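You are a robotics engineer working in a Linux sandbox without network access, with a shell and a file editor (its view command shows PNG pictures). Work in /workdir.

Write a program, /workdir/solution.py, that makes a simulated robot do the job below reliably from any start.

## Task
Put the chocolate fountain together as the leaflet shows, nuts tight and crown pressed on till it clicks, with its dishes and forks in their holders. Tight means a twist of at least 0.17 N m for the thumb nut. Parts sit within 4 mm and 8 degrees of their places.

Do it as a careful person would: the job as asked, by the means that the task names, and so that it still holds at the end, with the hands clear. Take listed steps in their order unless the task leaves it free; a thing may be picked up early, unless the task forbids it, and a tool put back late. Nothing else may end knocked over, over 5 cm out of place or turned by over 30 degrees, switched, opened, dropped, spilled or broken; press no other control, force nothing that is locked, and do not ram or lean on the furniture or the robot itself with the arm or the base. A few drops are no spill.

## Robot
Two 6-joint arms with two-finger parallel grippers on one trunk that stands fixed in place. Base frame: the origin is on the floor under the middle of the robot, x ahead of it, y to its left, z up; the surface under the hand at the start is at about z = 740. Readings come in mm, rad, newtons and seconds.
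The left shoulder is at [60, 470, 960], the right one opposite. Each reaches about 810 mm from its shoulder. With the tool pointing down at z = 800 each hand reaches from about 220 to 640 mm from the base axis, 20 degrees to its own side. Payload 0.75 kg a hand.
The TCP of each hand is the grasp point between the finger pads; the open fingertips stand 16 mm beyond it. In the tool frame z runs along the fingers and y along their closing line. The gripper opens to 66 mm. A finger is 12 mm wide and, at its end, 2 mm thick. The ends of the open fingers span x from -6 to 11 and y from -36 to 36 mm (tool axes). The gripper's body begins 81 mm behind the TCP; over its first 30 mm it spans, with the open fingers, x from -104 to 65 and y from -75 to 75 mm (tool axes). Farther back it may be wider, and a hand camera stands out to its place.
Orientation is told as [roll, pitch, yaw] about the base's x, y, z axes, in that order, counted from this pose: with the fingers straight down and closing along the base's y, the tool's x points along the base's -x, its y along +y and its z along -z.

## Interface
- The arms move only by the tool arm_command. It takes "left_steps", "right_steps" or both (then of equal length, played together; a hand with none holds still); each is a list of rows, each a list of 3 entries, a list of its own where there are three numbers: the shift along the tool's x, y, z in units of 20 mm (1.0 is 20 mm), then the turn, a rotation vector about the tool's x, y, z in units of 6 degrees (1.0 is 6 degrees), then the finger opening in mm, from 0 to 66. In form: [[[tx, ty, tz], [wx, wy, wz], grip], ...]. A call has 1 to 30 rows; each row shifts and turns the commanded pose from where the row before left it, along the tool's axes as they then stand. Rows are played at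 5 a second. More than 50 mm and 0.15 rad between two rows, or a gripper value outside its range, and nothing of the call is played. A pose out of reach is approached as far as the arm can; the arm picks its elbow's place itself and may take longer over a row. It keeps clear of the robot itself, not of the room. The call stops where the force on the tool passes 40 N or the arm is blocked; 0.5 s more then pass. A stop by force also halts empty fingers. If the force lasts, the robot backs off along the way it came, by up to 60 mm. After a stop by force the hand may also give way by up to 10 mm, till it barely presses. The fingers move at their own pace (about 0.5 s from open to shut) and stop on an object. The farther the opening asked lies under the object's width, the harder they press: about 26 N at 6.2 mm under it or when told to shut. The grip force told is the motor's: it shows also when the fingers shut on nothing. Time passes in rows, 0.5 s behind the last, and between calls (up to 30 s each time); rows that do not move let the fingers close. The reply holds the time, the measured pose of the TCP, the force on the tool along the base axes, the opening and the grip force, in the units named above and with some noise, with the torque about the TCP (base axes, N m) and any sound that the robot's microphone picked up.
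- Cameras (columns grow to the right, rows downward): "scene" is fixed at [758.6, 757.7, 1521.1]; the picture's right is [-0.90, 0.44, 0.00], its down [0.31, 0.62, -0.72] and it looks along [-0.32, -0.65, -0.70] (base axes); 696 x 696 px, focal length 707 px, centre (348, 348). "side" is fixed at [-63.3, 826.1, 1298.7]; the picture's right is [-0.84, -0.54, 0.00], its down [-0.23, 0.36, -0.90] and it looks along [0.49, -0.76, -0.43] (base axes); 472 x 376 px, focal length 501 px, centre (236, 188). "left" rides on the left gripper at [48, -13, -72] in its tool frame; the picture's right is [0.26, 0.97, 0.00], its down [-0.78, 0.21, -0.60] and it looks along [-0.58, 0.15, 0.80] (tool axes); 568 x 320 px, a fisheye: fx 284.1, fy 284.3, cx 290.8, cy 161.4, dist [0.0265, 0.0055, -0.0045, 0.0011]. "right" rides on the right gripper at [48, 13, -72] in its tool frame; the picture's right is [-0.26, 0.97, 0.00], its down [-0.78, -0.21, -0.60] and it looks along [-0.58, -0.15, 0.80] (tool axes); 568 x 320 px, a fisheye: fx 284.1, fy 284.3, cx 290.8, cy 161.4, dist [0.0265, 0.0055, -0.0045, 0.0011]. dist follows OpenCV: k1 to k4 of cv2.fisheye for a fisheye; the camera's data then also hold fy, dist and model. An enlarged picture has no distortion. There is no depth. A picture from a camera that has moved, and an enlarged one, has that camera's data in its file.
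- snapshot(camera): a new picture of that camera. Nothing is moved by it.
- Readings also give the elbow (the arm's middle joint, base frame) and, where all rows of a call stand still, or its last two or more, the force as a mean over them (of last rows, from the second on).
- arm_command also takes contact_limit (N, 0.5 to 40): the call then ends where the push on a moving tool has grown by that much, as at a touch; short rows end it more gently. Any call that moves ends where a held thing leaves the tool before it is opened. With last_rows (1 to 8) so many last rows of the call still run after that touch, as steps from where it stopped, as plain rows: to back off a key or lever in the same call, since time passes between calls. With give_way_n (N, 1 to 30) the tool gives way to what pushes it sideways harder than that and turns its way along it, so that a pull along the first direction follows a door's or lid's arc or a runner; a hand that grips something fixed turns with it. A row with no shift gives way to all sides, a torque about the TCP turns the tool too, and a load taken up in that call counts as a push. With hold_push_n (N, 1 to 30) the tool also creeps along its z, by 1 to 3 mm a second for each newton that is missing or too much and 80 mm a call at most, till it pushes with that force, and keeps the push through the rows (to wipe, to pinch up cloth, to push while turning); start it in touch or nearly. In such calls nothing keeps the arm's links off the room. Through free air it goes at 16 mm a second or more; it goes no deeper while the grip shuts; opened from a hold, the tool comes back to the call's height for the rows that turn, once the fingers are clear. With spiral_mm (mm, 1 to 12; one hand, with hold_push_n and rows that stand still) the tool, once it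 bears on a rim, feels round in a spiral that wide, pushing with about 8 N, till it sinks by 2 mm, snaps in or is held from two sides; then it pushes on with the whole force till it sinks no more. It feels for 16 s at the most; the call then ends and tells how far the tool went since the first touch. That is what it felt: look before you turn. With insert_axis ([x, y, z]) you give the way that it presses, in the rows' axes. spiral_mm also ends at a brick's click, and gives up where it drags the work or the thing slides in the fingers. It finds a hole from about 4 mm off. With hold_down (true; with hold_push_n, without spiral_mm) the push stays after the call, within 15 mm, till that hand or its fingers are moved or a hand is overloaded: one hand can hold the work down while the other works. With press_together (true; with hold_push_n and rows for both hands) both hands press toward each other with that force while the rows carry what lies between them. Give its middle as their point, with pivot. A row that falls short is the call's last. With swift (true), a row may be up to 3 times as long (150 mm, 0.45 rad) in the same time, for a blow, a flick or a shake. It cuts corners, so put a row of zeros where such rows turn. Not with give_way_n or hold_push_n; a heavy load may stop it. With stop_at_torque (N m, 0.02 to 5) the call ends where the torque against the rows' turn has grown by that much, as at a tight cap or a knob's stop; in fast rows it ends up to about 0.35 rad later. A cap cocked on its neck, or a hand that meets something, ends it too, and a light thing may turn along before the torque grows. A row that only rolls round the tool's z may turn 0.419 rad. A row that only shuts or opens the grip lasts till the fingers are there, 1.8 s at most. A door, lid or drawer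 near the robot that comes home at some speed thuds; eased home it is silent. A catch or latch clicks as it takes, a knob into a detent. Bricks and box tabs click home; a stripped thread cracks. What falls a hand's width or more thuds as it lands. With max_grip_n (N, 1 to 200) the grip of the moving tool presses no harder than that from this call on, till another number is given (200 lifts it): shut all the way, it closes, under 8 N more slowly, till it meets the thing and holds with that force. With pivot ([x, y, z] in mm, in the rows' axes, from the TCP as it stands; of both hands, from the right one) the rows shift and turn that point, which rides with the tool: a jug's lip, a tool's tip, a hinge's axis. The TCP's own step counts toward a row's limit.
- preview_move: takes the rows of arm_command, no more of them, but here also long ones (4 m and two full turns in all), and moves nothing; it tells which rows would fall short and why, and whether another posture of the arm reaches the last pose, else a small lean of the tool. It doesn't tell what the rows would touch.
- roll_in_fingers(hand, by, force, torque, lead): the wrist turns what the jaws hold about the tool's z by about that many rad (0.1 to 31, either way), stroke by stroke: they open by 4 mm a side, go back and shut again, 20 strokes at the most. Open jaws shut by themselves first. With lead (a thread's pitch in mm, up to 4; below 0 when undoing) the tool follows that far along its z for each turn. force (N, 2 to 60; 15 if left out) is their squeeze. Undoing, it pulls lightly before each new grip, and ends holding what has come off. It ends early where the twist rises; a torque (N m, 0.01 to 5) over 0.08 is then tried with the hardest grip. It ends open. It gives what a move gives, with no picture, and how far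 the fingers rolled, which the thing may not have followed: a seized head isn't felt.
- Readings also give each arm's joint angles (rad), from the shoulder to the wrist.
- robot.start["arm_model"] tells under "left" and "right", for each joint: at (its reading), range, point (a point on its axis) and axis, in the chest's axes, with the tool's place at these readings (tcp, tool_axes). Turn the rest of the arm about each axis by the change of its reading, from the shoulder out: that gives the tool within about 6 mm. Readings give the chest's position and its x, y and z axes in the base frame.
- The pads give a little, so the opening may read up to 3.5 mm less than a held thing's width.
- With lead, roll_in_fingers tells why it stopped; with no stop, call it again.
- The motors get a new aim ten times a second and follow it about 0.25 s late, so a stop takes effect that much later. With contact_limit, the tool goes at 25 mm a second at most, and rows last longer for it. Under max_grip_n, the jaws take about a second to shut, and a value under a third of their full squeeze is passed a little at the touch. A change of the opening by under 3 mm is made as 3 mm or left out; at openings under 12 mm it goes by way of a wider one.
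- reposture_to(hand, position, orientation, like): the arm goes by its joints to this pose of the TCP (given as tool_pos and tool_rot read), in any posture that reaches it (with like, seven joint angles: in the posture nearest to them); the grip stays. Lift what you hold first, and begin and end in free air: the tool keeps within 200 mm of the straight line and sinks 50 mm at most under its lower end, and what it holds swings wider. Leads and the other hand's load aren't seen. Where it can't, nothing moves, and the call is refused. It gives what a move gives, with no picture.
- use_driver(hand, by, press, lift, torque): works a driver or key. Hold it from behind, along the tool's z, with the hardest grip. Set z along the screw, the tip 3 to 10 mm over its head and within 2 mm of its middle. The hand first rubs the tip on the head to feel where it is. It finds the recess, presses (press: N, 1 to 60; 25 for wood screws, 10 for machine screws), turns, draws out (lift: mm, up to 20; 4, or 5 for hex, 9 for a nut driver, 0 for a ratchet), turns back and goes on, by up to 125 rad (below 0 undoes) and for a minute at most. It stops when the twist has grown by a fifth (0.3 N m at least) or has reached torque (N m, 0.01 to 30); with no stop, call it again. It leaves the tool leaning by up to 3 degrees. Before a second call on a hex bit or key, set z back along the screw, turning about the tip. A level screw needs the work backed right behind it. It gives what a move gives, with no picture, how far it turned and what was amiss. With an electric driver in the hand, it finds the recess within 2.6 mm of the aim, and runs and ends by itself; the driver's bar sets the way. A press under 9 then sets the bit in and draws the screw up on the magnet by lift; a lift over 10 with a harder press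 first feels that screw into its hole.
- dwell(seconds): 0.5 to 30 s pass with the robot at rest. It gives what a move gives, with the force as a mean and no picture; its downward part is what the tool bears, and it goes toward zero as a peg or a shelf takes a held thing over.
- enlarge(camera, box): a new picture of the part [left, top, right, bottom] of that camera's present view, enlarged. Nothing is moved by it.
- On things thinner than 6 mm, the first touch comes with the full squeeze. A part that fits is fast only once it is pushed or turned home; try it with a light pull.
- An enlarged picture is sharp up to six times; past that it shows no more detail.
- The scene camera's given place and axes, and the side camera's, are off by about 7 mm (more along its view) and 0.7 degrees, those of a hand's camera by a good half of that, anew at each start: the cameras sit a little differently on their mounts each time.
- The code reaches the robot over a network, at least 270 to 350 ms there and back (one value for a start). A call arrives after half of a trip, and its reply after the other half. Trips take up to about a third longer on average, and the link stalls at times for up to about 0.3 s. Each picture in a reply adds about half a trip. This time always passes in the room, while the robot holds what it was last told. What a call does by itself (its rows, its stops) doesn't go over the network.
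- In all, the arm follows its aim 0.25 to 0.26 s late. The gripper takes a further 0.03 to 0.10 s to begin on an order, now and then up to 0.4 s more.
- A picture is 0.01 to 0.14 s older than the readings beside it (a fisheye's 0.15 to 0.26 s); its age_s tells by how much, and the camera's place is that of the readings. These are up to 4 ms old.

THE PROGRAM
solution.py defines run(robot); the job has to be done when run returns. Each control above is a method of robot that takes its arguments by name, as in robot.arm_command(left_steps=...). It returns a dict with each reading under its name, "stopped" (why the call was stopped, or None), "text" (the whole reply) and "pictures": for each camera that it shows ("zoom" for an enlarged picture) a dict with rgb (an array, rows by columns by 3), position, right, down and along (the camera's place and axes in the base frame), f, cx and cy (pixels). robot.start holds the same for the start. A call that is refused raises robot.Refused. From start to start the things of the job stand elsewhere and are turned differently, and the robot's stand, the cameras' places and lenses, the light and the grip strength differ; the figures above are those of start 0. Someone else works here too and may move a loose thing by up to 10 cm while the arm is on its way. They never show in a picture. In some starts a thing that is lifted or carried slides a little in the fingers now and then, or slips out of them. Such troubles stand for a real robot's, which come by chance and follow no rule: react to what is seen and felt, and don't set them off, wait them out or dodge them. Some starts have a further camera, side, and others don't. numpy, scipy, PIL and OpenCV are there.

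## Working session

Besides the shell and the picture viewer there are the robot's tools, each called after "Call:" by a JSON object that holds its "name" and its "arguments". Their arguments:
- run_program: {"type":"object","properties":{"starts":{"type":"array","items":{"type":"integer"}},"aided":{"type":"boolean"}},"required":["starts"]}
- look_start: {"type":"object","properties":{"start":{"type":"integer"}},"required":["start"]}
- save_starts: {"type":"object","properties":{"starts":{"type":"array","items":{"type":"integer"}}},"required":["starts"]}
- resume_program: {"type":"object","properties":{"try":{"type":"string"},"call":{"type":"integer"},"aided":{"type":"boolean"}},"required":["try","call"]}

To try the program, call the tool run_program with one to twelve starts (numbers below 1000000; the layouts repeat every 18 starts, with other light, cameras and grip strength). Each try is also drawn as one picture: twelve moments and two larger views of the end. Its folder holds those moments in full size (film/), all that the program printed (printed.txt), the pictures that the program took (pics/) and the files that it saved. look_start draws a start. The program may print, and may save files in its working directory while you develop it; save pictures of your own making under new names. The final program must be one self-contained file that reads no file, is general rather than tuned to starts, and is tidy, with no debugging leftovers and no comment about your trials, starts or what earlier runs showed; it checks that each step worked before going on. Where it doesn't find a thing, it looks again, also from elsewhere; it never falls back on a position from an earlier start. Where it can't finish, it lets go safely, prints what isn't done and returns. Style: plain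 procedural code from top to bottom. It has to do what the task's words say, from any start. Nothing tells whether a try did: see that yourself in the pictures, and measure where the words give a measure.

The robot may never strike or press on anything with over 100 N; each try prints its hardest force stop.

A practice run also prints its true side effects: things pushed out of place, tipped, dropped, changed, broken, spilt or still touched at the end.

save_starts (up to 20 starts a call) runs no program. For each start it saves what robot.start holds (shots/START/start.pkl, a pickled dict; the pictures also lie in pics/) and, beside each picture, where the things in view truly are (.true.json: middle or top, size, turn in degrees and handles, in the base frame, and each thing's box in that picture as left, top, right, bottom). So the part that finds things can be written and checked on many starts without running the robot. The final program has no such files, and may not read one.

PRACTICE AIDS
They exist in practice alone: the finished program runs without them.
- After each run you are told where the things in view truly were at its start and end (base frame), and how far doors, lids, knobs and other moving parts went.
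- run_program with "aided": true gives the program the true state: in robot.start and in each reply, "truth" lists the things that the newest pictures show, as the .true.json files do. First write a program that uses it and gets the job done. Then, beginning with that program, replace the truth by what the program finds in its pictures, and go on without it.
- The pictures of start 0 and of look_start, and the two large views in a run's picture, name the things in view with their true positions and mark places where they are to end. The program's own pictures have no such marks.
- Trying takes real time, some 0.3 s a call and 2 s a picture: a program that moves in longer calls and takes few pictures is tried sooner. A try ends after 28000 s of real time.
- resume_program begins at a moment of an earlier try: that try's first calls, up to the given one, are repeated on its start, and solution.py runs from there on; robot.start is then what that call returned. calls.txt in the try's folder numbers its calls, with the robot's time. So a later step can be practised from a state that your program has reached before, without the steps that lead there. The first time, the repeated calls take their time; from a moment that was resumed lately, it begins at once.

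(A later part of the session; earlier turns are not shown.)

```bash
cd /workdir; ps aux | grep dry.py | head -3; grep -h -E "start|undone|TROUBLE|Error|While" o1 o2
```

```text
agent     7701  0.0  0.0   4320  2656 ?        S    13:13   0:00 grep dry.py
start 0
 undone [] 210s rows 3476
start 1
 undone [] 235s rows 3388
start 2
 undone [] 246s rows 3479
start 3
 undone [] 178s rows 3428
start 4
 undone [] 151s rows 3289
start 5
 undone [] 66s rows 3053
start 6
 undone [] 156s rows 3417
start 7
 undone [] 143s rows 3225
start 8
 undone [] 162s rows 3516
start 9
 undone [] 96s rows 3261
start 10
 undone [] 214s rows 3378
start 11
 undone [] 245s rows 3442
start 12
 undone [] 217s rows 3190
start 13
 undone [] 158s rows 3438
start 14
 undone [] 57s rows 3056
start 15
 undone [] 157s rows 3485
start 16
 undone [] 56s rows 3061
start 17
 undone [] 143s rows 3257
```

```bash
cd /workdir && ls && wc -l src/* dev/* && cat build.py
```

```text
G.json
G_out.json
an1.py
build.py
cams0.pkl
cams4.pkl
deta.pkl
detb.pkl
dev
dry.py
e1.py
e2.py
e3.py
ed.py
exp
f1.py
f2.py
f3.py
f4.py
f5.py
f6.py
geo0.py
geo1.py
geo2.py
geo3.py
geo4.py
geo5.py
k1.py
k2.py
k3.py
k4.py
k5.py
k6.py
kin0.pkl
mont.py
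o1
o2
off.py
ovs.py
pics
plot.py
resume.json
runs
shots
show.py
solution.py
src
src_ctx3
src_ctx7
start0
survey.py
t1.py
t10.py
t11.py
t12.py
t13.py
t14.py
t15.py
t16.py
t17.py
t18.py
t19.py
t2.py
t20.py
t21.py
t22.py
t23.py
t24.py
t25.py
t26.py
t27.py
t28.py
t29.py
t3.py
t30.py
t31.py
t32.py
t33.py
t34.py
t35.py
t4.py
t5.py
t6.py
t7.py
t8.py
t9.py
    85 src/10_math.py
   163 src/20_shapes.py
   283 src/30_vision.py
   114 src/40_arms.py
   157 src/45_room.py
   147 src/50_moves.py
   245 src/60_seeing.py
   156 src/65_finding.py
   154 src/70_grasps.py
   171 src/80_handling.py
   139 src/85_seating.py
   108 src/88_fastening.py
   154 src/90_job.py
    62 dev/d1.py
    29 dev/d2.py
     6 dev/d3.py
    13 dev/d4.py
    13 dev/d5.py
    24 dev/d6.py
    40 dev/d7.py
    65 dev/drop.py
     4 dev/full.py
   104 dev/lib.py
     1 dev/noside.py
    25 dev/probe.py
    12 dev/res.py
    16 dev/x1.py
    30 dev/x2.py
     2 dev/x3.py
  2522 total
import glob,sys,base64,os
s=''.join(open(f).read() for f in sorted(glob.glob('src/*.py')))
if len(sys.argv)>1:
    s+='\n\n'+open('dev/lib.py').read()
    for a in sys.argv[1:]:
        if a.endswith('.pkl'): s+='\nSTATE=%r\n'%base64.b64encode(open(a,'rb').read())
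        else: s+='\n\n'+open(f'dev/{a}.py').read()
open('solution.py','w').write(s)
compile(s,'solution.py','exec')
```

```bash
cd /workdir && cat src/10_math.py src/20_shapes.py src/30_vision.py
```

```text
import itertools

import numpy as np
import cv2
from scipy.spatial import ConvexHull
from scipy.spatial.transform import Rotation


# ---------------------------------------------------------------- frames

EX, EY, EZ = np.eye(3)
DOWN = np.diag([-1.0, 1.0, -1.0])
RAD = np.pi / 180
norm = np.linalg.norm


def unit(v):
    return v / np.maximum(norm(v, axis=-1, keepdims=True), 1e-12)


def turn(w):
    return cv2.Rodrigues(np.array(w, float))[0]


def turn_of(R):
    return Rotation.from_matrix(R).as_rotvec()


def frame(p=(0, 0, 0), R=None):
    M = np.eye(4)
    M[:3, 3] = p
    if R is not None:
        M[:3, :3] = R
    return M


def inverse(M):
    return frame(-M[:3, :3].T @ M[:3, 3], M[:3, :3].T)


def carry(M, P):
    return np.asarray(P, float) @ M[:3, :3].T + M[:3, 3]


def shifted(M, d):
    return frame(M[:3, 3] + d, M[:3, :3])


def turned(M, w, about=None):
    """M turned by the rotation vector w about a point, its own origin by default."""
    c = M[:3, 3] if about is None else np.asarray(about, float)
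    R = turn(w)
    return frame(c + R @ (M[:3, 3] - c), R @ M[:3, :3])


def upright(p, yaw=0.0):
    return frame(p, turn(EZ * yaw))


def yaw_of(M):
    return np.arctan2(M[1, 0], M[0, 0])


def lean_of(M):
    return np.arccos(np.clip(M[2, 2], -1, 1))


def wrap(a, period=2 * np.pi):
    return (a + period / 2) % period - period / 2


def swing(a, b):
    """The smallest rotation vector that takes direction a to direction b."""
    c = np.cross(a, b)
    return unit(c) * np.arctan2(norm(c), np.dot(a, b))


def blend(A, B, t):
    w = turn_of(B[:3, :3] @ A[:3, :3].T)
    return frame(A[:3, 3] + t * (B[:3, 3] - A[:3, 3]), turn(t * w) @ A[:3, :3])


def tool_axes(heading, tilt):
    """Fingers tilted up from straight down toward a heading, closing along a level line."""
    return turn(EZ * heading) @ turn(-EY * tilt) @ DOWN


# ---------------------------------------------------------------- shapes (mm, z up from the foot)

def make_shape(middle, size, rings=(), sides=(), lines=(), cones=(), hulls=(), bulk=()):
    """A shape within size of its middle: edges to look for (rings, outlines of cones, lines), surfaces that hide things
    (cones, convex hulls) and the room it takes up (blocks)."""
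    return {"middle": np.array(middle, float), "size": size, "rings": np.array(rings, float).reshape(-1, 4),
            "sides": np.array(sides, float).reshape(-1, 6), "lines": np.array(lines, float).reshape(-1, 2, 3),
            "cones": np.array(cones, float).reshape(-1, 6), "hulls": list(hulls), "bulk": np.array(bulk, float).reshape(-1, 9)}


def block(r, z0, z1, x=0, y=0, half=(0, 0), hollow=-1e4):
    """An upright block: all within r of a rectangle, but for a hollow round its middle. The last number is its yaw."""
    return (x, y, *half, r, hollow, z0, z1, 0)


def lathe(profile, x=0, y=0):
    return [(x, y, *a, *b) for a, b in zip(profile, profile[1:])]


def rings_at(points, x=0, y=0):
    return [(x, y, r, z) for r, z in points]


def outline(corners, z):
    return [((*corners[i - 1], z), (*corners[i], z)) for i in range(len(corners))]


def hull(points):
    return np.unique(np.round(ConvexHull(np.array(points, float)).equations, 6), axis=0)


def prism(corners, z0, z1):
    return hull([(*p, z) for p in corners for z in (z0, z1)])


def oblong(x0, x1, y0, y1):
    return [(x0, y0), (x1, y0), (x1, y1), (x0, y1)]


def turned_part(profile, rings, sides, bulk):
    r, h = np.max(profile, axis=0)
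    return make_shape((0, 0, h / 2), np.hypot(r, h / 2), rings_at([profile[i] for i in rings]),
                      [lathe(profile)[i] for i in sides], cones=lathe(profile), bulk=bulk)


STUDS = [(0, 56), (0, -56)]
RINGS = [(0, 152), (0, -152)]
SOCKETS = [(64, 124), (-64, 124), (64, -124), (-64, -124)]
RACK = np.array([145, 0, 0])
RACK_HOLES = [(0, 0), (0, 60), (0, 120), (0, 180)]
AUGER_HOLE = (0, -60)
TRAY_TOP, SOCKET_TOP, MOTOR_TOP, STUD_TOP, FLANGE_TOP, TOWER_TOP = 12, 52, 70, 92, 78, 243
MAT_THICKNESS, MAT_EDGE = 12, -214
TWOFOLD = ("bowl", "tower")
SLENDER = {"auger": 3 * RAD, "fork": 8 * RAD}


def base_shape():
    tray = [(sx * 58.2 + 29.3 * np.cos(a), sy * 160.5 + 29.3 * np.sin(a))
            for k, (sx, sy) in enumerate(((1, 1), (-1, 1), (-1, -1), (1, -1)))
            for a in (k + np.linspace(0, 1, 5)) * np.pi / 2]
    rings, sides = rings_at([(79.9, TRAY_TOP), (74.35, 68.45), (8.9, 74.9)]), []
    cones = lathe([(79.9, TRAY_TOP), (79.9, 52), (74.35, 68.45), (72, MOTOR_TOP), (8.9, MOTOR_TOP), (8.9, 74.9), (0, 74.9)])
    for x, y in STUDS:
        sides += lathe([(2.95, MOTOR_TOP + 2), (2.95, STUD_TOP - 2)], x, y)
        cones += lathe([(2.9, MOTOR_TOP), (2.9, STUD_TOP)], x, y)
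    for x, y in RINGS:
        wall = [(26.6, TRAY_TOP), (27.7, 19.8), (28.9, 19.2), (29.4, TRAY_TOP)]
        rings += rings_at(wall, x, y)
        cones += lathe(wall, x, y)
    for x, y in SOCKETS:
        post = [(10.75, TRAY_TOP), (10.75, SOCKET_TOP), (6, SOCKET_TOP), (0, SOCKET_TOP)]
        rings += rings_at(post[:3], x, y)
        sides += lathe(post, x, y)[:1]
        cones += lathe(post, x, y)
    bulk = [block(30, 0, TRAY_TOP, half=(58, 160)), block(80, 0, MOTOR_TOP)] + [block(11, 0, SOCKET_TOP, *p) for p in SOCKETS]
    bulk += [block(29.5, 0, 20, *p) for p in RINGS] + [block(3, 0, STUD_TOP, *p) for p in STUDS]
    return make_shape((0, 0, 30), 205, rings, sides, outline(tray, 11.3), cones, [prism(np.array(tray) * 0.995, 0, 11)], bulk)


def rack_shape():
    bar, stand = oblong(-14.05, 14.05, -25.1, 205.1), oblong(-20.05, 20.05, -80.05, -39.95)
    return make_shape((0, 60, 35), 155, [(x, y, 4.85, 35) for x, y in RACK_HOLES] + [(*AUGER_HOLE, 10.5, 40)],
                      lines=outline(bar, 35) + outline(stand, 40), hulls=[prism(bar, 0, 35), prism(stand, 0, 40)],
                      bulk=[block(0, 0, 35, 0, 90, (14, 115)), block(0, 0, 40, *AUGER_HOLE, (20, 20))])


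def bowl_shape():
    shape = turned_part([(0, 3), (9.55, 3), (80, 3), (92.35, 22), (92.35, 36), (95, 36), (95, 22), (83, 0)], [1, 2, 4, 5], [],
                        [block(95, 0, 36, hollow=91), block(92, 0, 14, hollow=82), block(83, 0, 3)])
    shape["rings"] = np.vstack([shape["rings"], [(x, y, 3.55, 3) for x, y in STUDS]])
    return shape


def tower_shape():
    shape = turned_part([(22, 5), (22, 64.9), (19, 64.9), (19, 100.9), (16, 100.9), (16, 136.9), (13.45, 136.9),
                         (13.45, 170), (11, 170)], [1, 3, 5, 7, 8], [0, 2, 4, 6],
                        [block(22, 0, 5, half=(0, 48)), block(22, 0, 65), block(19, 0, 101), block(16, 0, 137), block(13.5, 0, 170)])
    flange = [(-12, 70), (12, 70), (26, 20), (26, -20), (12, -70), (-12, -70), (-26, -20), (-26, 20)]
    shape["rings"] = np.vstack([shape["rings"], [(x, y, 3.5, 5) for x, y in STUDS]])
    return dict(shape, size=112, lines=np.array(outline(flange, 5), float), hulls=[prism(flange, 0, 5)])


def auger_shape():
    shape = turned_part([(4.5, 0), (4.5, 158), (6.45, 159.5), (6.45, 185.3), (6.2, 185.9), (0, 185.9)], [2, 4], [0, 2],
                        [block(9, 0, 157), block(6.5, 0, 186)])
    a = -np.arange(126) * np.pi / 6
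    flights = [np.column_stack([9.05 * np.sin(a), -9.05 * np.cos(a), top + a / (2 * np.pi) * 14.6]) for top in (157.1, 155.8)]
    return dict(shape, lines=np.array([pair for flight in flights for pair in zip(flight, flight[1:])]))


def tier_shape(skirt, bore):
    return turned_part([(skirt - 0.1, 0), (skirt - 4.05, 9), ((skirt + bore) / 2, 17), (bore + 3.05, 22), (bore + 3.05, 34),
                        (bore, 34)], [0, 3, 4, 5] + [1] * (skirt > 60), [3],
                       [block(skirt, 0, 9), block((skirt + bore) / 2, 0, 17), block(bore + 3, 0, 34)])


def slab(z, x0, x1, y0, y1):
    return [(x, y, z) for x, y in oblong(x0, x1, y0, y1)]


def finger_pieces(opening):
    """Corners of the convex pieces of both fingers, in the tool's frame."""
    root = slab(-36, -22.5, 17.7, 5.5, 26)
    pieces = (slab(TIP[2], -1.2, 8, 0, 2) + root, root + slab(-47, -27, 26, 5.5, 30) + slab(-57, -27, 26, 5.5, 31) + slab(-81, -20, 17, 5.5, 31))
    return [(np.array(p) + EY * opening / 2) * [1, side, 1] for side in (-1, 1) for p in pieces]


def body_pieces(hand):
    """Corners of the gripper's rail, counterweight, camera and neck."""
    y = -13 if hand == "left" else 13
    return [np.array(p, float) for p in (
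        slab(-81, -24, 22, -75, 75) + slab(-111, -24, 22, -75, 75) + slab(-111, -36, 36, -20, 20),
        [(x, side * 24, z) for x, z in ((-103, -95), (-62, -113), (-117, -123), (-74, -143)) for side in (-1, 1)],
        slab(-70, 44, 54, y - 8, y + 8) + slab(-82, 40, 66, y - 13, y + 13) + slab(-94, 48, 62, y - 10, y + 10),
        slab(-111, -45, 22, -27, 27) + slab(-215, -45, 22, -27, 27))]


def fingers_shape(opening):
    outlines = [((-1.16, -0.1, 15.7), (-20.1, 5.1, -30)), ((8.04, -0.1, 15.7), (-1.16, -0.1, 15.7)), ((8.04, 2, 15.7), (16.46, 23.06, -30))]
    return make_shape(TIP, 130, lines=[(np.array(line) + EY * opening / 2) * [1, side, 1] for side in (-1, 1) for line in outlines])


TIP = np.array([3.4, 0, 15.7])
SHAPES = {
    "room": make_shape((0, 0, 0), 0, bulk=[block(0, -100, 0, -20, 0, (194, 489)), block(0, -100, -MAT_THICKNESS, 150, 0, (405, 1500)),
                                           block(0, -20, 330, 330, -320, (112, 220)), block(0, -100, 900, 0, -795, (900, 150))]),
    "base": base_shape(),
    "rack": rack_shape(),
    "bowl": bowl_shape(),
    "tower": tower_shape(),
    "nut": turned_part([(3.25, 0), (12.2, 0), (12.2, 14), (3.25, 14)], [0, 1, 2, 3], [1], [block(12.3, 0, 14)]),
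    "auger": auger_shape(),
    "large tier": tier_shape(64, 19.5),
    "medium tier": tier_shape(52, 16.5),
    "small tier": tier_shape(40, 14),
    "crown": turned_part([(17.5, 0), (17.5, 35), (21.45, 40), (21.45, 46), (0, 46)], [0, 2, 3], [0, 2], [block(21.5, 0, 46)]),
    "dish": turned_part([(25.4, 1.35), (25.5, 36), (22.85, 36), (0, 36)], [0, 1, 2], [0], [block(25.5, 0, 36)]),
    "fork": turned_part([(1.75, 24), (1.75, 99.6), (3.8, 99.6), (5.95, 104), (5.95, 156.7), (5, 157.8), (0, 157.8)], [2, 5], [0, 2, 3],
                        [block(2.5, 0, 100), block(6, 100, 158)]),
}


# ---------------------------------------------------------------- pictures

def make_view(picture):
    """A picture with its camera's pose and lens, and a smoothed copy for finding edges."""
    axes = np.array([picture["right"], picture["down"], picture["along"]], float).T
    u, _, vt = np.linalg.svd(axes)
    rgb = np.ascontiguousarray(picture["rgb"], np.uint8)
    soft = cv2.GaussianBlur(rgb.astype(np.float32), (0, 0), 0.9)
    return {"rgb": rgb, "soft": 16 * np.sqrt(soft + 12), "pose": frame(picture["position"], u @ vt),
            "f": np.array([picture["f"], picture.get("fy", picture["f"])]),
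            "c": np.array([picture["cx"], picture["cy"]]) - 0.5,
            "dist": picture.get("dist") if picture.get("model") == "fisheye" else None, "screens": [], "doubt": 0.12}


def project(view, P):
    Q = (np.asarray(P, float) - view["pose"][:3, 3]) @ view["pose"][:3, :3]
    if view["dist"] is None:
        return Q[..., :2] / np.maximum(Q[..., 2:], 1.0) * view["f"] + view["c"]
    r = np.maximum(norm(Q[..., :2], axis=-1, keepdims=True), 1e-9)
    a = np.arctan2(r, Q[..., 2:])
    bent = a * np.polyval(np.append(view["dist"][::-1], 1), a * a)
    return Q[..., :2] / r * bent * view["f"] + view["c"]


def sight(view, uv):
    """Directions of the lines of sight through pixels."""
    d = (np.asarray(uv, float) - view["c"]) / view["f"]
    if view["dist"] is not None:
        bent = np.maximum(norm(d, axis=-1, keepdims=True), 1e-9)
        a = bent
        for _ in range(5):
            a = bent / np.polyval(np.append(view["dist"][::-1], 1), a * a)
        d = np.concatenate([d / bent * np.sin(a), np.cos(a)], -1)
    else:
        d = unit(np.concatenate([d, np.ones_like(d[..., :1])], -1))
    return d @ view["pose"][:3, :3].T


def at_height(view, uv, z):
    d, eye = sight(view, uv), view["pose"][:3, 3]
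    return eye + d * (z - eye[2]) / np.minimum(d[..., 2:], -1e-3)


def in_picture(view, uv, margin=3):
    h, w = view["rgb"].shape[:2]
    return (uv[..., 0] > margin) & (uv[..., 0] < w - 1 - margin) & (uv[..., 1] > margin) & (uv[..., 1] < h - 1 - margin)


def pixels(image, uv):
    flat = np.asarray(uv, np.float32).reshape(len(uv), -1, 2)
    got = cv2.remap(image, flat[..., 0], flat[..., 1], cv2.INTER_LINEAR, borderMode=cv2.BORDER_REPLICATE)
    return got.reshape(uv.shape[:-1] + image.shape[2:])


def px_per_mm(view, p):
    return view["f"][0] / norm(np.asarray(p) - view["pose"][:3, 3])


# ---------------------------------------------------------------- what hides what

def hidden_by(shape, P, eye, skin=0.8):
    """Which points a shape hides from an eye, all in the shape's own frame."""
    reach = norm(eye - P, axis=1)
    D = (eye - P) / reach[:, None]
    hidden = np.zeros(len(P), bool)
    cones = shape["cones"]
    if len(cones):
        x, y, r0, z0, r1, z1 = (c[None] for c in cones.T)
        px, py, pz = P[:, :1] - x, P[:, 1:2] - y, P[:, 2:]
        dx, dy, dz = D[:, :1], D[:, 1:2], D[:, 2:]
        flat = np.abs(z1 - z0) < 1e-6
        t = (z0 - pz) / np.where(np.abs(dz) < 1e-9, 1e-9, dz)
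        r = np.hypot(px + t * dx, py + t * dy)
        hit = flat & (t > skin) & (t < reach[:, None]) & (r > np.minimum(r0, r1) - 1e-6) & (r < np.maximum(r0, r1))
        k = (r1 - r0) / np.where(flat, 1, z1 - z0)
        here = r0 + k * (pz - z0) - 0.05
        a = dx * dx + dy * dy - (k * dz) ** 2
        a = np.where(np.abs(a) < 1e-9, 1e-9, a)
        b = px * dx + py * dy - here * k * dz
        square = b * b - a * (px * px + py * py - here * here)
        root = np.sqrt(np.maximum(square, 0))
        for t in ((-b - root) / a, (-b + root) / a):
            z = pz + t * dz
            hit |= ~flat & (square > 0) & (t > skin) & (t < reach[:, None]) & ((z - z0) * (z - z1) < 0)
        hidden |= hit.any(1)
    for planes in shape["hulls"]:
        out, rate = P @ planes[:, :3].T + planes[:, 3] + 0.05, D @ planes[:, :3].T
        t = -out / np.where(np.abs(rate) < 1e-9, 1e-9, rate)
        enter = np.where(rate < 0, t, -1e9).max(1)
        leave = np.where(rate >= 0, t, 1e9).min(1)
        hidden |= (enter < leave) & (leave > skin) & (enter < reach)
    return hidden


def hidden_in(view, P, screens):
    hidden = np.zeros(len(P), bool)
    eye = view["pose"][:3, 3]
    rays = unit(P - eye)
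    for shape, pose in screens:
        near = ~hidden & (norm(np.cross(rays, carry(pose, shape["middle"]) - eye), axis=1) < shape["size"])
        if near.any():
            back = inverse(pose)
            hidden[near] = hidden_by(shape, carry(back, P[near]), carry(back, eye))
    return hidden


def edge_points(shape, eye, step):
    """Points along a shape's edges and outlines as seen from an eye, their directions and their edge's number."""
    P, D, which = [], [], []

    def add(points, directions):
        which.append(np.full(len(points), len(P)))
        P.append(points)
        D.append(np.broadcast_to(directions, points.shape))

    def add_line(a, b):
        n = int(np.clip(norm(b - a) / step, 1, 30))
        add(a + (np.arange(n)[:, None] + 0.5) / n * (b - a), unit(b - a))

    for x, y, r, z in shape["rings"]:
        a = np.linspace(0, 2 * np.pi, int(np.clip(2 * np.pi * r / step, 12, 90)), endpoint=False)
        c, s = np.cos(a), np.sin(a)
        add(np.stack([x + r * c, y + r * s, z + 0 * c], 1), np.stack([-s, c, 0 * c], 1))
    for x, y, r0, z0, r1, z1 in shape["sides"]:
        cos = (r0 + (r1 - r0) / (z1 - z0) * (eye[2] - z0)) / max(np.hypot(eye[0] - x, eye[1] - y), 1e-6)
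        for sign in (-1, 1) if abs(cos) < 0.9 else ():
            a = np.arctan2(eye[1] - y, eye[0] - x) + sign * np.arccos(cos)
            out = np.array([np.cos(a), np.sin(a), 0])
            add_line(np.array([x, y, z0]) + r0 * out, np.array([x, y, z1]) + r1 * out)
    for a, b in shape["lines"]:
        add_line(a, b)
    return np.concatenate(P), np.concatenate(D), np.concatenate(which)


def seen_edges(view, shape, pose, screens=(), spacing=7):
    """The edge points of a shape at a pose that a view should show: own-frame points, pixels and pixel normals."""
    eye = carry(inverse(pose), view["pose"][:3, 3])
    P, D, which = edge_points(shape, eye, spacing / px_per_mm(view, carry(pose, shape["middle"])))
    W = carry(pose, P)
    uv = project(view, W)
    keep = in_picture(view, uv) & ((W - view["pose"][:3, 3]) @ view["pose"][:3, 2] > 10)
    keep[keep] = ~hidden_by(shape, P[keep], eye)
    keep[keep] = ~hidden_in(view, W[keep], list(screens) + view["screens"])
    cells = np.round(uv[keep] / (0.7 * spacing)) @ [1e3, 1e6] + which[keep]
    keep[keep] = np.isin(np.arange(len(cells)), np.unique(cells, return_index=True)[1])
    along = unit(project(view, W[keep] + 0.2 * D[keep] @ pose[:3, :3].T) - uv[keep])
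    return P[keep], uv[keep], along[:, ::-1] * [1, -1], which[keep]


# ---------------------------------------------------------------- fitting a shape to edges

def edge_strength(view, uv, normal, reach, width=2):
    """Strength of the colour change across each point's normal, at whole pixels from -reach to reach."""
    across = np.arange(-reach - 1, reach + 2)[None, :, None, None] * normal[:, None, None]
    along = np.linspace(-width, width, 3)[None, None, :, None] * (normal[:, ::-1] * [1, -1])[:, None, None]
    colours = pixels(view["soft"], uv[:, None, None] + across + along).mean(2)
    return norm(colours[:, 2:] - colours[:, :-2], axis=2) / 2


def nearest_edges(view, uv, normal, reach):
    """For each point the offset of the likeliest edge along its normal, and how distinct that edge is (0 to 1)."""
    g = edge_strength(view, uv, normal, reach + 1)
    left, mid, right = g[:, :-2], g[:, 1:-1], g[:, 2:]
    offsets = np.arange(-reach, reach + 1)
    distinct = mid ** 2 / (mid ** 2 + 2.5 ** 2) * (mid >= left) * (mid > right)
    best = (distinct * mid ** 0.5 * np.exp(-1.5 * (offsets / reach) ** 2)).argmax(1)
    i = np.arange(len(uv))
    curve = np.minimum(left[i, best] - 2 * mid[i, best] + right[i, best], -1e-6)
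    return offsets[best] + np.clip(0.5 * (left[i, best] - right[i, best]) / curve, -0.5, 0.5), distinct[i, best]


def nudged(pose, x, about):
    """The pose after a shift x[:3] and a turn x[3:] about a point."""
    return shifted(turned(pose, x[3:], about), x[:3])


def pixel_rates(view, W, about):
    """How the pixels of points move with a shift and a turn about a point: n x 2 x 6."""
    uv = project(view, W)
    J = np.stack([(project(view, W + 0.05 * e) - uv) / 0.05 for e in np.eye(3)], 2)
    return np.concatenate([J, np.cross((W - about)[:, None], J)], 2)


def edge_maps(view, tolerance):
    """For eight directions, where the picture has an edge across that direction within some pixels."""
    level = int(np.clip(np.log2(max(tolerance, 1) / 1.5), 0, 2))
    if ("maps", level) not in view:
        image = view["soft"]
        for _ in range(max(level - 1, 0)):
            image = cv2.pyrDown(image)
        gx, gy = cv2.Sobel(image, -1, 1, 0) / 8, cv2.Sobel(image, -1, 0, 1) / 8
        g = [norm(gx * np.float32(np.cos(a)) + gy * np.float32(np.sin(a)), axis=2) for a in np.arange(8) * np.pi / 8]
        maps = []
        for k in range(8):
            own = np.maximum(g[k] - 1.5 * g[k - 4], 0) ** 2
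            own = cv2.GaussianBlur(own / (own + 2.5 ** 2), (0, 0), 1.0)
            maps.append(cv2.GaussianBlur(cv2.dilate(own, np.ones((3, 3))), (0, 0), 1.0 + 0.8 * (level > 0)))
        view["maps", level] = np.stack(maps)
    return view["maps", level], 2 ** max(level - 1, 0)


def vote(view, shape, pose, moves, about, grain, screens=(), most=260):
    """How well the shape's edges meet the picture's after each of many small moves; grain (mm) is their spacing."""
    P, uv, normal, _ = seen_edges(view, shape, pose, screens)
    if len(P) < 8:
        return np.zeros(len(moves))
    some = slice(None, None, int(np.ceil(len(P) / most)))
    P, uv, normal = P[some], uv[some], normal[some]
    maps, shrink = edge_maps(view, grain * px_per_mm(view, carry(pose, shape["middle"])))
    J = pixel_rates(view, carry(pose, P), about).astype(np.float32)
    direction = np.round(np.arctan2(normal[:, 1], normal[:, 0]) * 8 / np.pi).astype(int) % 8
    col, row = (np.clip(((uv[:, k:k + 1] + J[:, k] @ moves.T.astype(np.float32)) / shrink + 0.5).astype(np.int32),
                        0, maps.shape[2 - k] - 1) for k in (0, 1))
    return maps[direction[:, None], row, col].sum(0) / (len(P) + 15)


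def move_grid(*axes):
    """All sums of multiples of some moves; each axis is (move as six numbers, extent, step)."""
    ticks = [np.arange(-int(np.ceil(extent / step)), int(np.ceil(extent / step)) + 1) * step for _, extent, step in axes]
    return np.stack(np.meshgrid(*ticks, indexing="ij"), -1).reshape(-1, len(axes)) @ np.array([a[0] for a in axes])


def as_shift(d):
    return np.append(d, np.zeros(3))


def as_turn(w):
    return np.append(np.zeros(3), w)


def best_moves(moves, scores, count, apart, lever):
    """The best-scoring moves that differ from each other; lever (mm) weighs turns against shifts."""
    scores, weights, found = scores.copy(), np.repeat([1.0, lever], 3), []
    while len(found) < count and scores.max() > 0:
        found.append(moves[scores.argmax()])
        scores[norm((moves - found[-1]) * weights, axis=1) < apart] = 0
    return found


def fit(parts, pose, views, spread, about=None, reaches=(3, 2, 1.2, 0.8, 0.6), screens=(), prior=None):
    """Fit a rigid group of shapes, given as (shape, pose within the group), to the edges in some views.

    spread is how far the pose may be from the prior (three shifts and three turns about a point, or their covariance).
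    Gives the pose, the share
    of edge points that were found, their number, and the remaining uncertainty as a covariance."""
    prior = pose if prior is None else prior
    anchor = parts[0][0]["middle"] if about is None else carry(inverse(pose), about)
    stiffness = np.linalg.inv(spread) if np.ndim(spread) == 2 else np.diag(1 / np.array(spread, float) ** 2)
    found, count, H = 0.0, 0, stiffness
    for reach in reaches:
        about = carry(pose, anchor)
        rows = []
        for view in views:
            own = []
            for k, (shape, within) in enumerate(parts):
                others = [(s, pose @ M) for i, (s, M) in enumerate(parts) if i != k]
                P, uv, normal, _ = seen_edges(view, shape, pose @ within, others + list(screens))
                if len(P):
                    W = carry(pose @ within, P)
                    scale = view["f"][0] / norm(W - view["pose"][:3, 3], axis=1)
                    span = max(2, int(round(reach * np.median(scale))))
                    offset, distinct = nearest_edges(view, uv, normal, span)
                    J = np.einsum("ni,nij->nj", normal, pixel_rates(view, W, about))
                    own.append(np.column_stack([J, offset, distinct, 0 * offset + max(0.6, span / 3), np.hypot(0.4, view["doubt"] * scale)]))
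            if own:
                own = np.vstack(own)
                own[:, 9] *= np.sqrt(1 + len(own) / 10)
                rows.append(own)
        if not rows:
            return {"pose": pose, "found": 0.0, "count": 0, "cov": np.linalg.inv(stiffness)}
        rows = np.vstack(rows)
        J, (offset, distinct, slack, noise) = rows[:, :6], rows[:, 6:].T
        home = np.append(carry(prior, anchor) - about, turn_of(prior[:3, :3] @ pose[:3, :3].T))
        x = np.zeros(6)
        for wide in (2.0, 1.0, 1.0):
            weight = distinct / (1 + ((offset - J @ x) / (wide * slack)) ** 2) ** 2 / noise ** 2
            H = J.T @ (J * weight[:, None]) + stiffness
            x = np.linalg.solve(H, J.T @ (weight * offset) + stiffness @ home)
        pose = nudged(pose, x, about)
        found, count = np.mean(distinct / (1 + ((offset - J @ x) / (1.5 * slack)) ** 4)), len(rows)
    return {"pose": pose, "found": found, "count": count, "cov": np.linalg.inv(H)}
```

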